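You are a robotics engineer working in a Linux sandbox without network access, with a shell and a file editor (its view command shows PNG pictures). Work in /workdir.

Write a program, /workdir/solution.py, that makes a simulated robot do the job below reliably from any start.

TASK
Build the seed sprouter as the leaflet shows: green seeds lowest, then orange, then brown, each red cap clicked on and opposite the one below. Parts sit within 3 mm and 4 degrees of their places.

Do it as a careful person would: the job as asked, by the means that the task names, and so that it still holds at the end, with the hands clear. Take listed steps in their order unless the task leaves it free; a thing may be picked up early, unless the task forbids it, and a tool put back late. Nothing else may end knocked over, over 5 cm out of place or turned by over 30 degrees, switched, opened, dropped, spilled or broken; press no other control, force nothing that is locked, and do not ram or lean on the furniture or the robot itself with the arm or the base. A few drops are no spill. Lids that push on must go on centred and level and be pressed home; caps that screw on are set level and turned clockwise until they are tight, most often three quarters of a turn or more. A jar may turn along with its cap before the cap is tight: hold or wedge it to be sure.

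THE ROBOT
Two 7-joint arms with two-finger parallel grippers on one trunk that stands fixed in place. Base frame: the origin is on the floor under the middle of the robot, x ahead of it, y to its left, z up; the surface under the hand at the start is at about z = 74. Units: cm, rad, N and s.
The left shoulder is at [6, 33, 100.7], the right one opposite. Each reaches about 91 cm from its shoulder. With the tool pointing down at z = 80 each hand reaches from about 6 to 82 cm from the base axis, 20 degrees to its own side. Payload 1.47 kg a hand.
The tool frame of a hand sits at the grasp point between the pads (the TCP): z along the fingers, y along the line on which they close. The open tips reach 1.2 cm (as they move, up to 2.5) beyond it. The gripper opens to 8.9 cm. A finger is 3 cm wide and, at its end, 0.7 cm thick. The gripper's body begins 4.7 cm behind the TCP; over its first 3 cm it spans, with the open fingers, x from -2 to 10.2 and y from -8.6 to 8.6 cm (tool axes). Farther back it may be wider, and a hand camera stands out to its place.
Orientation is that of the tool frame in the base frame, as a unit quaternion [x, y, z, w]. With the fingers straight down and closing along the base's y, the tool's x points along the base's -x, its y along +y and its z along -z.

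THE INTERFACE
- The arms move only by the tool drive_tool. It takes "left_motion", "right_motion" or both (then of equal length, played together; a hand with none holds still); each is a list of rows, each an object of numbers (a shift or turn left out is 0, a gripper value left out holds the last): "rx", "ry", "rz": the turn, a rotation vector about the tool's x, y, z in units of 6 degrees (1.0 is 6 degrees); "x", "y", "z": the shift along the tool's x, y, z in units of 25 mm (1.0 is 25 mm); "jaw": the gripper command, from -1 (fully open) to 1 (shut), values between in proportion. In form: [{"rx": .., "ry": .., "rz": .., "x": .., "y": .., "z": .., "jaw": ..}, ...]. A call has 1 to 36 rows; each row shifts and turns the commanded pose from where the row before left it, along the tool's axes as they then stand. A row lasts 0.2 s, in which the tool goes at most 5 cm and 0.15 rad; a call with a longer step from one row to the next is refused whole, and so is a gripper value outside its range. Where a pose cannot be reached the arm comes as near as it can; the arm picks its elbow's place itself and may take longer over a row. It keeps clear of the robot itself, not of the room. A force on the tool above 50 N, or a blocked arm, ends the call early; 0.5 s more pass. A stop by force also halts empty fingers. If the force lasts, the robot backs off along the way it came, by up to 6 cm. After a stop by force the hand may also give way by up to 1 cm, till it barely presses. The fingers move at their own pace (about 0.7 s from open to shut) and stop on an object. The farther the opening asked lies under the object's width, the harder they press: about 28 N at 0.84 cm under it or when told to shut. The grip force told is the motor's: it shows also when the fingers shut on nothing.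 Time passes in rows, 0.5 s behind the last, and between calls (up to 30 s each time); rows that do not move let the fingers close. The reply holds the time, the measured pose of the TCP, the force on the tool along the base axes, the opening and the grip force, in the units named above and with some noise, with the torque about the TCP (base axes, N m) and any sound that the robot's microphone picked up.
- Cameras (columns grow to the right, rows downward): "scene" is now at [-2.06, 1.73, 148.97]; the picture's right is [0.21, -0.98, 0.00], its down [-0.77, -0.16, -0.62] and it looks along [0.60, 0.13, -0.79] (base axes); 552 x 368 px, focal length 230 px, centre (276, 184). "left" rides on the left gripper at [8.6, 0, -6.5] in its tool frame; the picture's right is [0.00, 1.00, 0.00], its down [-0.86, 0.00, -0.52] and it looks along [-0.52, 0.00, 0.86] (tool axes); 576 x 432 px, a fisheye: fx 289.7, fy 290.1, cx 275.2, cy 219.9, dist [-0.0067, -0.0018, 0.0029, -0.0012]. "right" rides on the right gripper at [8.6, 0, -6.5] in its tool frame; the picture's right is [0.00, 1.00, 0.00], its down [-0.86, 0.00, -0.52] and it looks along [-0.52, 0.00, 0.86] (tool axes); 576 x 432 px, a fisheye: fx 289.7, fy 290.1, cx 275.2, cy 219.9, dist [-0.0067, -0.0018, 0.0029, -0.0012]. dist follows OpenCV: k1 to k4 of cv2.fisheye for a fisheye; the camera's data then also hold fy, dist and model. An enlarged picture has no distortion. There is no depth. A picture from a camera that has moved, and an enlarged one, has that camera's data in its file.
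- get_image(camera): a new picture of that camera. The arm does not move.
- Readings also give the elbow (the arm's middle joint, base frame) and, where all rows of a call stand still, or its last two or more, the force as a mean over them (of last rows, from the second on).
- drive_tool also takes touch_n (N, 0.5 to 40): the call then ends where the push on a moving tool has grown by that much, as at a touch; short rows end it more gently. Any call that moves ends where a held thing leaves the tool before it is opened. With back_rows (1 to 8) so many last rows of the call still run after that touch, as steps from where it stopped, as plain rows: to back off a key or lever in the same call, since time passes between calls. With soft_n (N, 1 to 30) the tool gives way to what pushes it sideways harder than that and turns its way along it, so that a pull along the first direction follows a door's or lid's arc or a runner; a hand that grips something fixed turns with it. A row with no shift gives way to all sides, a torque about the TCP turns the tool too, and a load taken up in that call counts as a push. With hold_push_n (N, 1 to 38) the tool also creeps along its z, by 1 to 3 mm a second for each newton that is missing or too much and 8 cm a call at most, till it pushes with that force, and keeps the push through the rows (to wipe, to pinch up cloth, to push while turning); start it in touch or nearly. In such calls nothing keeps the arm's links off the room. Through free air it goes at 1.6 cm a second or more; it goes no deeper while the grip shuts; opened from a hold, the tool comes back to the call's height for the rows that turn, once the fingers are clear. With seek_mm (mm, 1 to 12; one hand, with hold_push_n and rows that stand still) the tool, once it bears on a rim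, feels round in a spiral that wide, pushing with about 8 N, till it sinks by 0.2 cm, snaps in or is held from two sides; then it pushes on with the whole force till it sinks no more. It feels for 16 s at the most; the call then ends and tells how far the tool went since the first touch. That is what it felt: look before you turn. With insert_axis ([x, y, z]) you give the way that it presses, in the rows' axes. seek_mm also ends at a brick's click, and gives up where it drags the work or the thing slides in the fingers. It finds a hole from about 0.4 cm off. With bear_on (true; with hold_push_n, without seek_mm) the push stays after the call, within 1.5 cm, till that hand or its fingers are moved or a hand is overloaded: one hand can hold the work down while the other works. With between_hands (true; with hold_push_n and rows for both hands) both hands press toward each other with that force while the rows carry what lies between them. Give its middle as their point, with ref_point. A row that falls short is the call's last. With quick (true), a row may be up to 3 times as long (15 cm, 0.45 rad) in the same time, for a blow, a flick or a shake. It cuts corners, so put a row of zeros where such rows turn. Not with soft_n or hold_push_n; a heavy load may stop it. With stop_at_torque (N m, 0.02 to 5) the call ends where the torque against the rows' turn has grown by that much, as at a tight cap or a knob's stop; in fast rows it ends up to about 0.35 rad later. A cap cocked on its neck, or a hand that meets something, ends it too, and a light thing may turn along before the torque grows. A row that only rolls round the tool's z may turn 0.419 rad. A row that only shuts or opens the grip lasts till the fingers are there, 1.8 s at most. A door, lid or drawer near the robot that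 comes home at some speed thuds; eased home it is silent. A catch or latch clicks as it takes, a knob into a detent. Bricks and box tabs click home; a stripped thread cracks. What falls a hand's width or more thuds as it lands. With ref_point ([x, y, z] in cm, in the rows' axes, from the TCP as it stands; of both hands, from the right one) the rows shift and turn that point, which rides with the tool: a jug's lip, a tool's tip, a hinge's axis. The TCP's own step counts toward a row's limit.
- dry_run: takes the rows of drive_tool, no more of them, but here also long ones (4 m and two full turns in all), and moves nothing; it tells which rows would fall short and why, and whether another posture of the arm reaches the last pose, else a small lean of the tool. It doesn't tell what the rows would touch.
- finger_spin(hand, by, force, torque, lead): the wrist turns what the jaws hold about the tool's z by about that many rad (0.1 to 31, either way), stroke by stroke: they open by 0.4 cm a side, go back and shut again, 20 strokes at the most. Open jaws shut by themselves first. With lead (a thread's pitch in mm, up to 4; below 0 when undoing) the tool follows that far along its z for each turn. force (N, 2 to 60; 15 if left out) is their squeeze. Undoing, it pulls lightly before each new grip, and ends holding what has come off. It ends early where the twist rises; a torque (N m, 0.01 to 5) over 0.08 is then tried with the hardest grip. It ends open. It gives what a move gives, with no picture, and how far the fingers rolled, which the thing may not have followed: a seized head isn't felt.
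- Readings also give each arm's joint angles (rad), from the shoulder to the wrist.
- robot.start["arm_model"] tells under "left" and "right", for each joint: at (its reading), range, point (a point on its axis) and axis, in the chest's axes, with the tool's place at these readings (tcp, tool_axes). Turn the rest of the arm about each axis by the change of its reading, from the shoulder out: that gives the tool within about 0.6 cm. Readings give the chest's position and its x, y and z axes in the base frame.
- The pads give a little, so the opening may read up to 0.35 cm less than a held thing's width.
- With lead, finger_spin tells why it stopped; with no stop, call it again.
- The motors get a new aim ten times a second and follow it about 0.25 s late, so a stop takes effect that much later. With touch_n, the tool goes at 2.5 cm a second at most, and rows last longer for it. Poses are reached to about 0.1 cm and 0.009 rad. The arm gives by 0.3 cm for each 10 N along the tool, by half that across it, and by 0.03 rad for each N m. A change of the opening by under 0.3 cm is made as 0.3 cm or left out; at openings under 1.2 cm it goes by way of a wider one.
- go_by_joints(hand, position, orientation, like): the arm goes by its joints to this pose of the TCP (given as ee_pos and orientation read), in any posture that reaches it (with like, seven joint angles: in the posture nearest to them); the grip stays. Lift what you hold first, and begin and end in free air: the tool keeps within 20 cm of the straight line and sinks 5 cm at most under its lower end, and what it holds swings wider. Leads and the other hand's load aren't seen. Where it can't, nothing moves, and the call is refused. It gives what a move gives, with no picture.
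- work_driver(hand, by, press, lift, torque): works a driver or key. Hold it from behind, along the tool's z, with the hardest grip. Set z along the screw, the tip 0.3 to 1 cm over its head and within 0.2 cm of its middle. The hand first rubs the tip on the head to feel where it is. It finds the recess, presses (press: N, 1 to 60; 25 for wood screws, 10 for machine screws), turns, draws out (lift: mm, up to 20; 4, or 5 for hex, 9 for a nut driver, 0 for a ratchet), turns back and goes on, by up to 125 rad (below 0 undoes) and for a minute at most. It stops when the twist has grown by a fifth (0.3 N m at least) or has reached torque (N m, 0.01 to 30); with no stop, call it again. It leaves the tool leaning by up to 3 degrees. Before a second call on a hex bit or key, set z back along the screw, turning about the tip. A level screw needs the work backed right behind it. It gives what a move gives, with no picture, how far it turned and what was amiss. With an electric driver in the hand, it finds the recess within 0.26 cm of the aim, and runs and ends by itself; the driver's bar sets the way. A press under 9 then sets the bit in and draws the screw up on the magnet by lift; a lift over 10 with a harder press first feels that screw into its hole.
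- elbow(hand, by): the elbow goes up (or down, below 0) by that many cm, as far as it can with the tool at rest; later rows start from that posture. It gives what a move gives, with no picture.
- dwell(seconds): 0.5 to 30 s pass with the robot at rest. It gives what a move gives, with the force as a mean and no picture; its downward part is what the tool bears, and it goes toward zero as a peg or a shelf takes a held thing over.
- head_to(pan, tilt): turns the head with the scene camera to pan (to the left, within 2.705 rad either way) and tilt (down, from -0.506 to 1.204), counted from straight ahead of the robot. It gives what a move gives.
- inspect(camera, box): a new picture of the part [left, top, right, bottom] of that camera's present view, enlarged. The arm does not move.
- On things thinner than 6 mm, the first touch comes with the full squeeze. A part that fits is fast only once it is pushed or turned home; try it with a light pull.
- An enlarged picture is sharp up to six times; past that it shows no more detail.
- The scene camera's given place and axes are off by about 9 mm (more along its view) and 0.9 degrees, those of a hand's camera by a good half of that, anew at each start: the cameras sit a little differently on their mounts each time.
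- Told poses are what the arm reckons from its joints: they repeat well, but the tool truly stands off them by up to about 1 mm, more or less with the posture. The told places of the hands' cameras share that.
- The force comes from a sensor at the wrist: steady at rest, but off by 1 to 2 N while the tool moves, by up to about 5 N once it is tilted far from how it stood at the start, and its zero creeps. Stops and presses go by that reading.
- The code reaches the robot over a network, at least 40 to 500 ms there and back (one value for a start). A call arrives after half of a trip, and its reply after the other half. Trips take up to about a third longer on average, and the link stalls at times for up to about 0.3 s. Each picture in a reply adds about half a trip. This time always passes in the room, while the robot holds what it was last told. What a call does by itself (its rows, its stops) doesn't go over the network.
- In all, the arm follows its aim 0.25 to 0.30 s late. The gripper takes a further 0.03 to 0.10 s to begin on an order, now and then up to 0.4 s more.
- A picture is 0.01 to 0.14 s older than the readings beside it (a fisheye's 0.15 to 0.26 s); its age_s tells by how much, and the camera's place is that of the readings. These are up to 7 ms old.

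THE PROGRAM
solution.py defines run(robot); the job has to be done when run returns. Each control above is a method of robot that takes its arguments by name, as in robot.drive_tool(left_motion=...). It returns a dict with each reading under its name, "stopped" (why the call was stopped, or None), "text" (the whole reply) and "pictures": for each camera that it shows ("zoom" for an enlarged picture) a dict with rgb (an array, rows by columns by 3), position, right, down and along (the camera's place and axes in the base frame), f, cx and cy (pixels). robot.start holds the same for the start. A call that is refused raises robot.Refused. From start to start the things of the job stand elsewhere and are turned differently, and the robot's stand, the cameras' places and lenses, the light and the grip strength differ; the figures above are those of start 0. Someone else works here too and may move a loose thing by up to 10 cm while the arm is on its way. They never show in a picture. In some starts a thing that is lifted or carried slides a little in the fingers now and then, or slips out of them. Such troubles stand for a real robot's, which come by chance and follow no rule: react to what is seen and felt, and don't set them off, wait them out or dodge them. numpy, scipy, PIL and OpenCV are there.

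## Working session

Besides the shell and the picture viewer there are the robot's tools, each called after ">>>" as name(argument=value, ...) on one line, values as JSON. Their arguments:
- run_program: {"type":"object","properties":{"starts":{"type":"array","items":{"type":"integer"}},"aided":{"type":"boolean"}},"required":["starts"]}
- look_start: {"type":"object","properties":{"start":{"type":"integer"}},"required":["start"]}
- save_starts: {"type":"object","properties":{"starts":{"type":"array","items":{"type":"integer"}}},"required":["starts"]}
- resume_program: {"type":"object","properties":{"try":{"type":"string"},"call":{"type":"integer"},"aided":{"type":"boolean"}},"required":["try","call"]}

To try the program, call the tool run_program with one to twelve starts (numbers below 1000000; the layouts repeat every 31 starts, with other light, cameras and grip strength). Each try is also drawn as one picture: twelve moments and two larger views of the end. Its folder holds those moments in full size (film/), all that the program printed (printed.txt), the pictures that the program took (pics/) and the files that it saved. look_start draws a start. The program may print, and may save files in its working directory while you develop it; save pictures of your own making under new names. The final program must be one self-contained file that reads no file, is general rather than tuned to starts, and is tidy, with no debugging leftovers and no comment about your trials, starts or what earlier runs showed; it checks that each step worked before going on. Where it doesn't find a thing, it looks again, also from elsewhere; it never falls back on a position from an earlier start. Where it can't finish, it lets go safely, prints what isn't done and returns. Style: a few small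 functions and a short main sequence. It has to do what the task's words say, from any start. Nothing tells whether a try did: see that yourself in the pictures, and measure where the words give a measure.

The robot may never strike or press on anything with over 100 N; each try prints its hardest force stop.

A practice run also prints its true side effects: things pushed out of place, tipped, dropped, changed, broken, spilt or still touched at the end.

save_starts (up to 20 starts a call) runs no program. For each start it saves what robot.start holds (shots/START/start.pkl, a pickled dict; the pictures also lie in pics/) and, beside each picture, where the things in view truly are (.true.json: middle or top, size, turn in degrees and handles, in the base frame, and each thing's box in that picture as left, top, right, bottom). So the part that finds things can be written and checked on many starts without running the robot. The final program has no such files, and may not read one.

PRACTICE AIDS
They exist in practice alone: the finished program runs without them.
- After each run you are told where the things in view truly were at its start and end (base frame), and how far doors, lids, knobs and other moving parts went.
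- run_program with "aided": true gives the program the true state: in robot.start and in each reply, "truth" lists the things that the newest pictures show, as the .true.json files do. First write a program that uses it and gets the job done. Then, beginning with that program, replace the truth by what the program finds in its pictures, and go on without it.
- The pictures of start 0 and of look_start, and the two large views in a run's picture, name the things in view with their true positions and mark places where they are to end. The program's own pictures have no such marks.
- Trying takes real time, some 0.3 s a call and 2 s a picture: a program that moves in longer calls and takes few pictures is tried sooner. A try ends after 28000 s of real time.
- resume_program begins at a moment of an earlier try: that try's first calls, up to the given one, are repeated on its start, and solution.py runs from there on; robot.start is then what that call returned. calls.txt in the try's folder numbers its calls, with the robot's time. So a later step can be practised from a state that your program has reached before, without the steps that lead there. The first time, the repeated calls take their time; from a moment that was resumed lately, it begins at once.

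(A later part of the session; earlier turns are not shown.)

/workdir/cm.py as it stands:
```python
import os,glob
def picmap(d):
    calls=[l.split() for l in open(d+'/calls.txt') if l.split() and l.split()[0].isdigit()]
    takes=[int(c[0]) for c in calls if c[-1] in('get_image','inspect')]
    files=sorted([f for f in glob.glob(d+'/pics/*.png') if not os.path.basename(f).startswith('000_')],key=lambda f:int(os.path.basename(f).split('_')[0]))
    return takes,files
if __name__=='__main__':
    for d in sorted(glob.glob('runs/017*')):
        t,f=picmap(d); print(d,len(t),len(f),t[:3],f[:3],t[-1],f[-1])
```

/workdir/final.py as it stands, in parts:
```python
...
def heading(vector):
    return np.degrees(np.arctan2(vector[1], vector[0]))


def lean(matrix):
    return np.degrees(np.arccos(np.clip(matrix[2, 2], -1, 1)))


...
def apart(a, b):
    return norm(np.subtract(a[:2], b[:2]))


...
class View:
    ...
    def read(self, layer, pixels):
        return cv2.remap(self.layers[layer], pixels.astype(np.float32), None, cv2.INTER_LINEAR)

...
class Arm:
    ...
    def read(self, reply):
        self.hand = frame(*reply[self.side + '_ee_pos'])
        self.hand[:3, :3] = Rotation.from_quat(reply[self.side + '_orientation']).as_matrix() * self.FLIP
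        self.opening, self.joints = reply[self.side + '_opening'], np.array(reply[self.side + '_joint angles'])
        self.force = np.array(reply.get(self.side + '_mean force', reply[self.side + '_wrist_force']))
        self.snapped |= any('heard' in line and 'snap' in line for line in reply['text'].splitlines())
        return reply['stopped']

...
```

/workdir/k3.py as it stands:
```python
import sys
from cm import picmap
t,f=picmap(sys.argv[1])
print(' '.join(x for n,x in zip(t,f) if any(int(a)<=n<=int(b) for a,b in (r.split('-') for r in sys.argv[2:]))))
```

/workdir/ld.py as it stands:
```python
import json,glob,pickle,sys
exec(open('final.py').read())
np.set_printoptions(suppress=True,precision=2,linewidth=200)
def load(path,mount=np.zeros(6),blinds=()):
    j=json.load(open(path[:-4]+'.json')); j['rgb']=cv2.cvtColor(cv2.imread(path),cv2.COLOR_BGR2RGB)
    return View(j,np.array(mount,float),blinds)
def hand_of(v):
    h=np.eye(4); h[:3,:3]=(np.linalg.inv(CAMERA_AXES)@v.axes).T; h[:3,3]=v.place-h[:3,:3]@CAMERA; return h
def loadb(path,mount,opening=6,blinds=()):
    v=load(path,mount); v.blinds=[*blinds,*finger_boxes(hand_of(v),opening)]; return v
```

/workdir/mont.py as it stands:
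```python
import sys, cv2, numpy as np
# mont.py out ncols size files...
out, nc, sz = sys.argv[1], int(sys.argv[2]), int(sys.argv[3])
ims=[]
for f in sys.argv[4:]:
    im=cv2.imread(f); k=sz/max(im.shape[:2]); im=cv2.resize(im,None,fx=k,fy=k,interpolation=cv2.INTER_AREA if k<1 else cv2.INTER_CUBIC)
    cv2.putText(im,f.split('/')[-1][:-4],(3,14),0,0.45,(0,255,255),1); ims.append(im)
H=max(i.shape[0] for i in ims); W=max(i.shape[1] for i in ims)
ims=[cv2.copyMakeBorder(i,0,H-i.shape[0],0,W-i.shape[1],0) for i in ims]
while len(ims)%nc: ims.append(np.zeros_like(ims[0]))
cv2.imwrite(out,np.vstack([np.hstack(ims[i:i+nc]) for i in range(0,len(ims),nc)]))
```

View /workdir/fin.png

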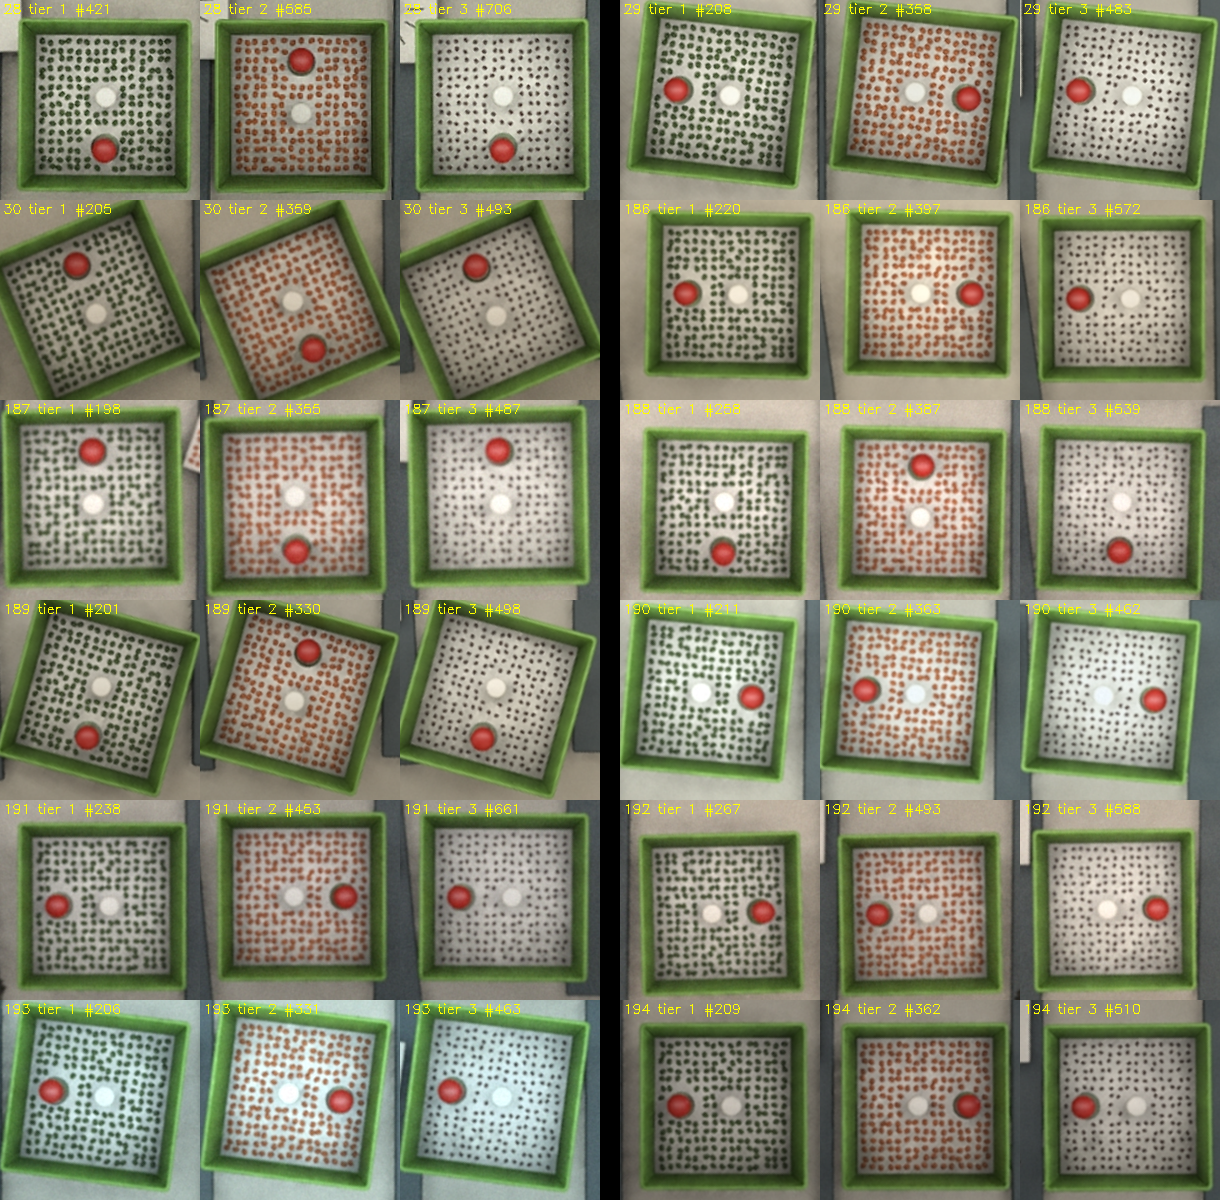

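```bash
cd /workdir && cat > mis.py <<'E'
exec(open('ld.py').read())
from cm import picmap
C={28:(57.7,23.1),29:(62.7,22.4),30:(52.4,27.6),186:(63.4,19.6),187:(58.1,27.5),188:(64.2,18.3),189:(57.5,27.5),190:(64.4,12.4),191:(62.9,28),192:(58,23.7),193:(64.1,18.7),194:(57.8,17.8)}
def go(d,c):
    calls=[l.split() for l in open(d+'/calls.txt')]
    t,f=picmap(d); prev=150; last=[]
    for n,x in zip(t,f):
        j=json.load(open(x[:-4]+'.json')); p=np.array(j['position'])
        tag=x.split('/')[-1][:-4]
        if 'left' in tag and apart(p,c)<2.2 and p[2]>101.5 and n>50:
            h=hand_of(load(x))
            if abs(lean(h)-20)<1.5:
                tw=(heading(h[:2,0])-heading(h[:2,3]-[6,33]))%360
                k=min((150,230,90),key=lambda a:abs(a-tw))
                if k=={150:230,230:90}.get(prev):
                    m=last[-1][0]; nd=[q[3][:3]+':'+q[1] for q in calls[m:n]]
                    print('  setback before call',n,'| earlier pics',[(a,b,q) for a,b,q in last[-2:]],'| calls between',len(nd))
                prev=k
        last.append((n,tag,p.round().astype(int).tolist()))
for s,c in C.items(): print(s); go(f'runs/026_start{s}',np.array(c))
E
python3 mis.py
```

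```text
28
  setback before call 109 | earlier pics [(94, '119_left', [44, 4, 104]), (99, '125_zoom', [46, 1, 88])] | calls between 10
  setback before call 164 | earlier pics [(147, '180_left', [44, 4, 104]), (153, '187_zoom', [34, 10, 87])] | calls between 11
  setback before call 242 | earlier pics [(228, '269_right', [44, 4, 104]), (232, '274_zoom', [46, 2, 87])] | calls between 10
  setback before call 268 | earlier pics [(253, '296_right', [44, 4, 104]), (257, '301_zoom', [41, 12, 87])] | calls between 11
  setback before call 484 | earlier pics [(472, '527_left', [69, 6, 104]), (476, '531_left', [69, -2, 91])] | calls between 8
  setback before call 502 | earlier pics [(490, '545_left', [69, 6, 104]), (494, '550_left', [69, -2, 91])] | calls between 8
29
  setback before call 214 | earlier pics [(206, '244_right', [44, 4, 104]), (210, '248_zoom', [49, -9, 87])] | calls between 4
30
186
  setback before call 254 | earlier pics [(241, '281_zoom', [41, 1, 104]), (245, '286_zoom', [36, -7, 91])] | calls between 9
  setback before call 491 | earlier pics [(478, '531_left', [59, -2, 106]), (482, '536_left', [58, -11, 91])] | calls between 9
187
  setback before call 309 | earlier pics [(294, '339_left', [62, 50, 93]), (301, '347_left', [55, 27, 106])] | calls between 8
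188
  setback before call 72 | earlier pics [(60, '075_left', [49, 35, 104]), (64, '080_left', [57, 42, 93])] | calls between 8
189
190
191
  setback before call 404 | earlier pics [(388, '436_left', [72, 54, 93]), (395, '444_left', [60, 28, 106])] | calls between 9
  setback before call 552 | earlier pics [(538, '593_left', [44, 4, 106]), (543, '598_right', [83, -9, 94])] | calls between 9
192
  setback before call 188 | earlier pics [(175, '208_left', [53, 9, 104]), (179, '213_left', [52, 1, 91])] | calls between 9
  setback before call 328 | earlier pics [(315, '360_zoom', [39, 9, 104]), (319, '364_zoom', [47, 8, 90])] | calls between 9
193
194
```

```bash
cd /workdir && python3 - <<'E'
for s,a,b in [(28,99,109),(28,153,164),(28,232,242),(28,257,268),(28,476,484),(28,494,502),(29,210,214),(186,245,254),(186,482,491),(187,301,309),(188,64,72),(191,395,404),(191,543,552),(192,179,188),(192,319,328)]:
    c=[l.split() for l in open(f'runs/026_start{s}/calls.txt')]
    print(s,a,' '.join(f"{c[i][3][:3]}{float(c[i][1])-float(c[i-1][1]):.1f}" for i in range(a,b)))
E
python3 mont.py a.png 4 400 $(python3 k3.py runs/026_start28 99-99 109-113 232-232 242-246 476-476 484-490 | cut -d' ' -f1-9) $(python3 k3.py runs/026_start187 301-313 | cut -d' ' -f1-3) $(python3 k3.py runs/026_start191 395-410| cut -d' ' -f1-4)
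```

```text
28 99 dri1.4 dri4.8 dri1.4 dri1.2 dri2.7 dri2.7 dri5.4 dry0.2 dri5.0 get0.2
28 153 dri1.5 dri5.3 dri0.9 dri1.5 dri1.1 dri2.6 dri4.0 dri5.6 dry0.2 dri4.2 get0.2
28 232 dri1.5 dri4.8 dri1.3 dri1.4 dri1.1 dri2.6 dri5.0 dry0.2 dri5.0 get0.2
28 257 dri1.5 dri4.7 dri1.4 dri1.2 dri2.6 dri3.3 dri5.0 go_2.1 dry0.3 dri4.1 get0.3
28 476 dri1.5 dri4.8 dri1.3 dri1.4 dri1.8 dry0.2 dri5.8 get0.2
28 494 dri1.6 dri4.8 dri1.4 dri1.5 dri1.8 dry0.2 dri4.2 get0.2
29 210 dri4.4 dry0.3 dri4.8 get0.1
186 245 dri1.2 dri4.9 dri1.1 dri1.2 dri2.4 dri2.0 dry0.1 dri6.2 get0.1
186 482 dri1.4 dri4.6 dri1.2 dri1.0 dri2.4 dri1.6 dry0.1 dri5.8 get0.1
187 301 dri5.3 dri1.6 dri7.6 dri1.2 dri2.6 dry0.3 dri6.5 get0.2
188 64 dri1.3 dri3.6 dri1.0 dri0.8 dri2.4 dry0.1 dri3.8 get0.1
191 395 dri5.0 dri1.4 dri2.8 dri1.2 dri1.0 dri2.5 dry0.1 dri5.0 get0.1
191 543 dri1.4 dri4.8 dri1.3 dri1.2 dri2.1 dri6.1 dry0.0 dri5.3 get0.1
192 179 dri1.6 dri4.9 dri1.3 dri1.2 dri2.5 dri1.7 dry0.1 dri5.6 get0.1
192 319 dri1.4 dri4.9 dri1.3 dri1.1 dri2.6 dri4.3 dry0.1 dri7.8 get0.2
```

View /workdir/a.png

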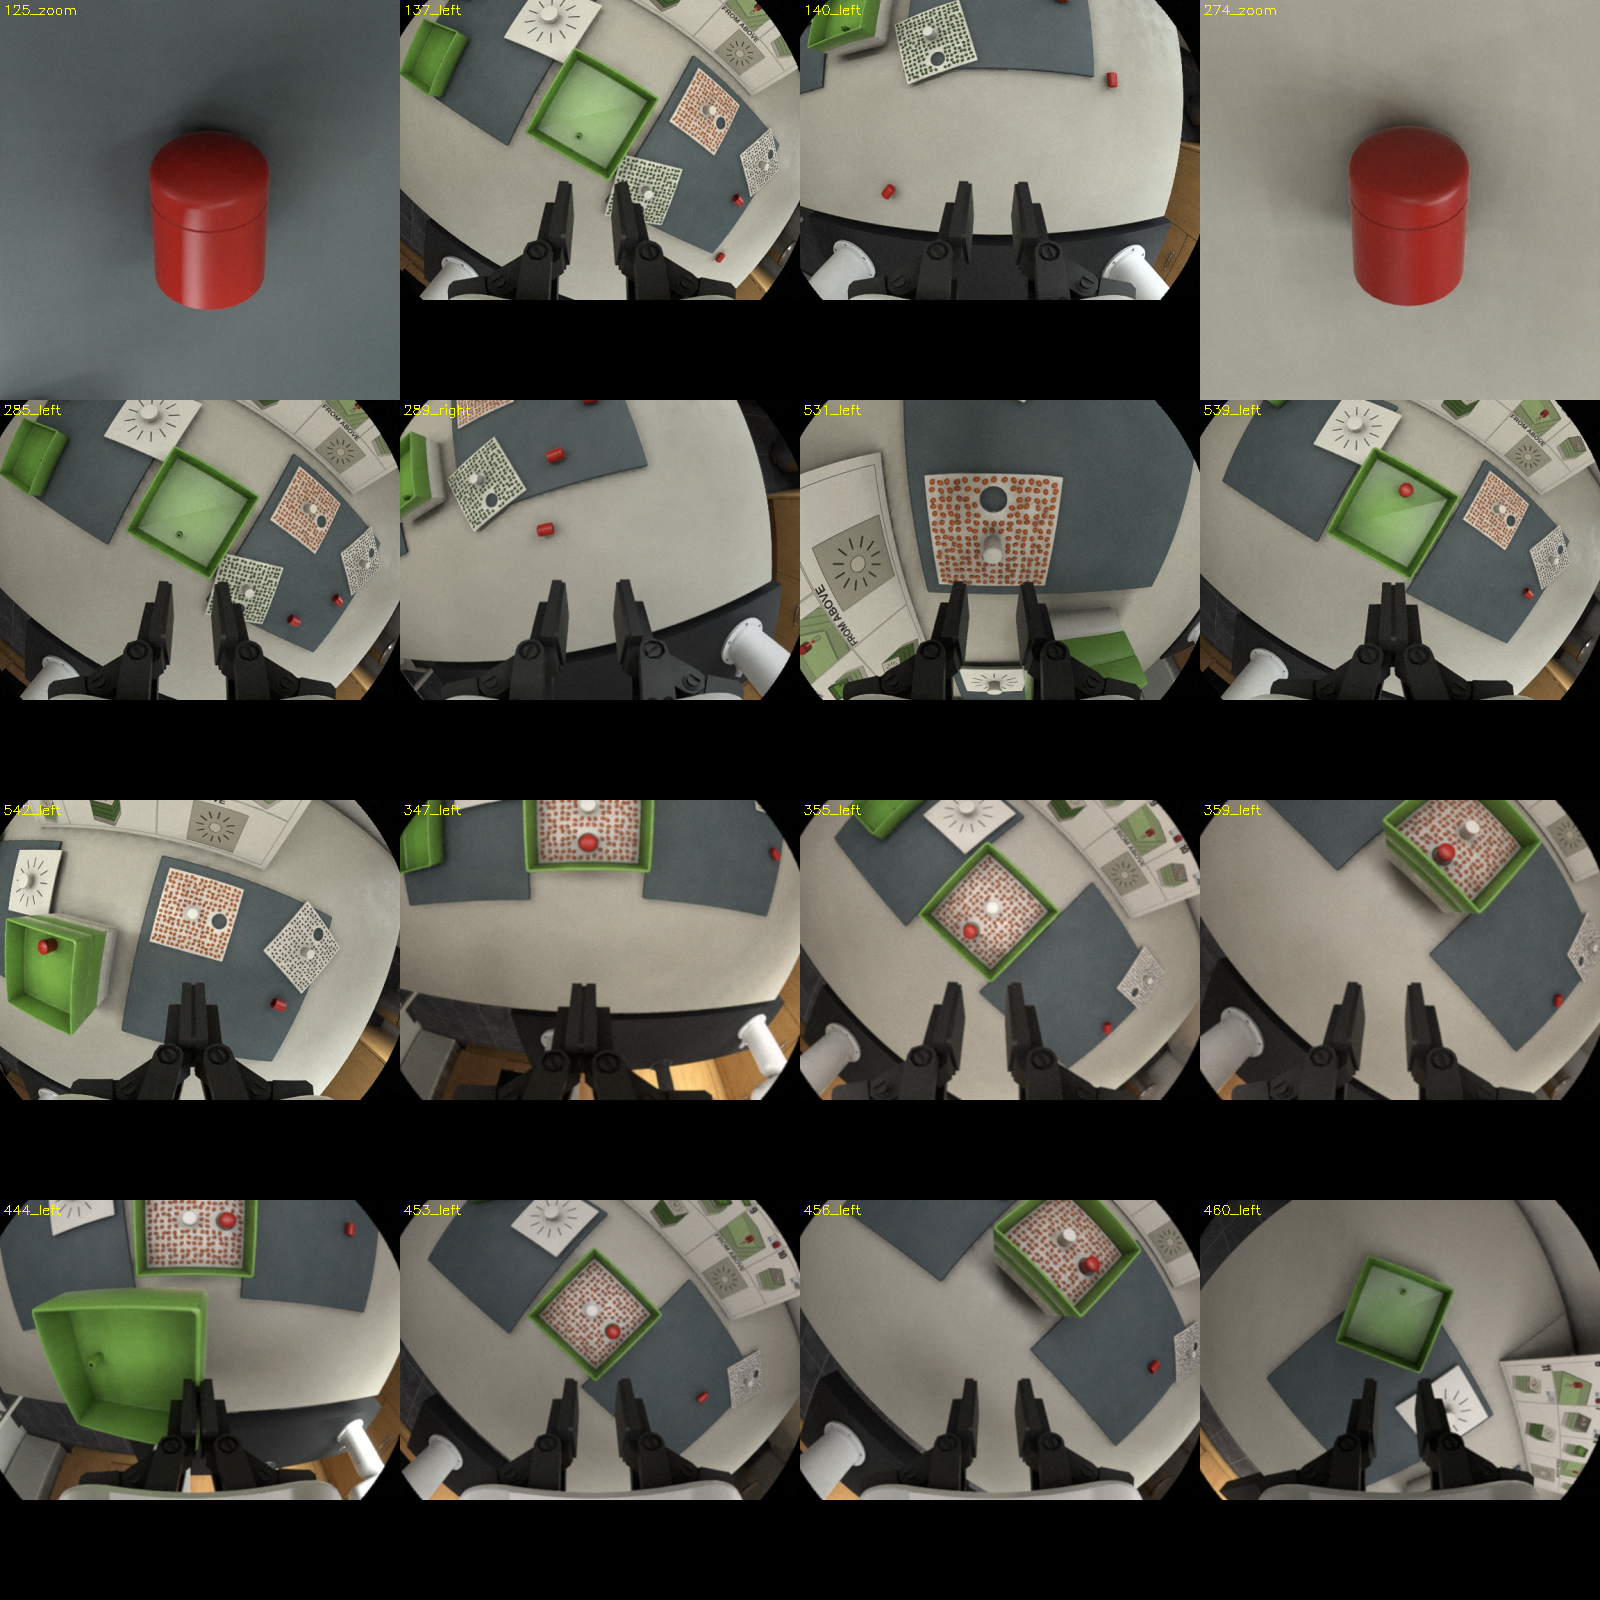

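```bash
cd /workdir && cmp solution.py runs/026_start194/solution.py && echo same && head -12 solution.py && grep -c "print(" solution.py
```

```text
same
"""Builds the seed sprouter on its drip bowl: three times tier, cap and grid, then the lid.

The left hand does all the fitting. What it cannot fit as it lies is first set down afresh by
either hand: far parts are brought nearer and lying caps are stood upright.

Lengths are in cm, angles in degrees. A part's frame sits in the middle of its underside, with x
toward its stem or hole. A hand's frame sits at the TCP, with z up the wrist and x away from the
camera. A box is a frame with a low and a high corner in it.
"""
from collections import namedtuple
from contextlib import suppress
from itertools import product
1
```

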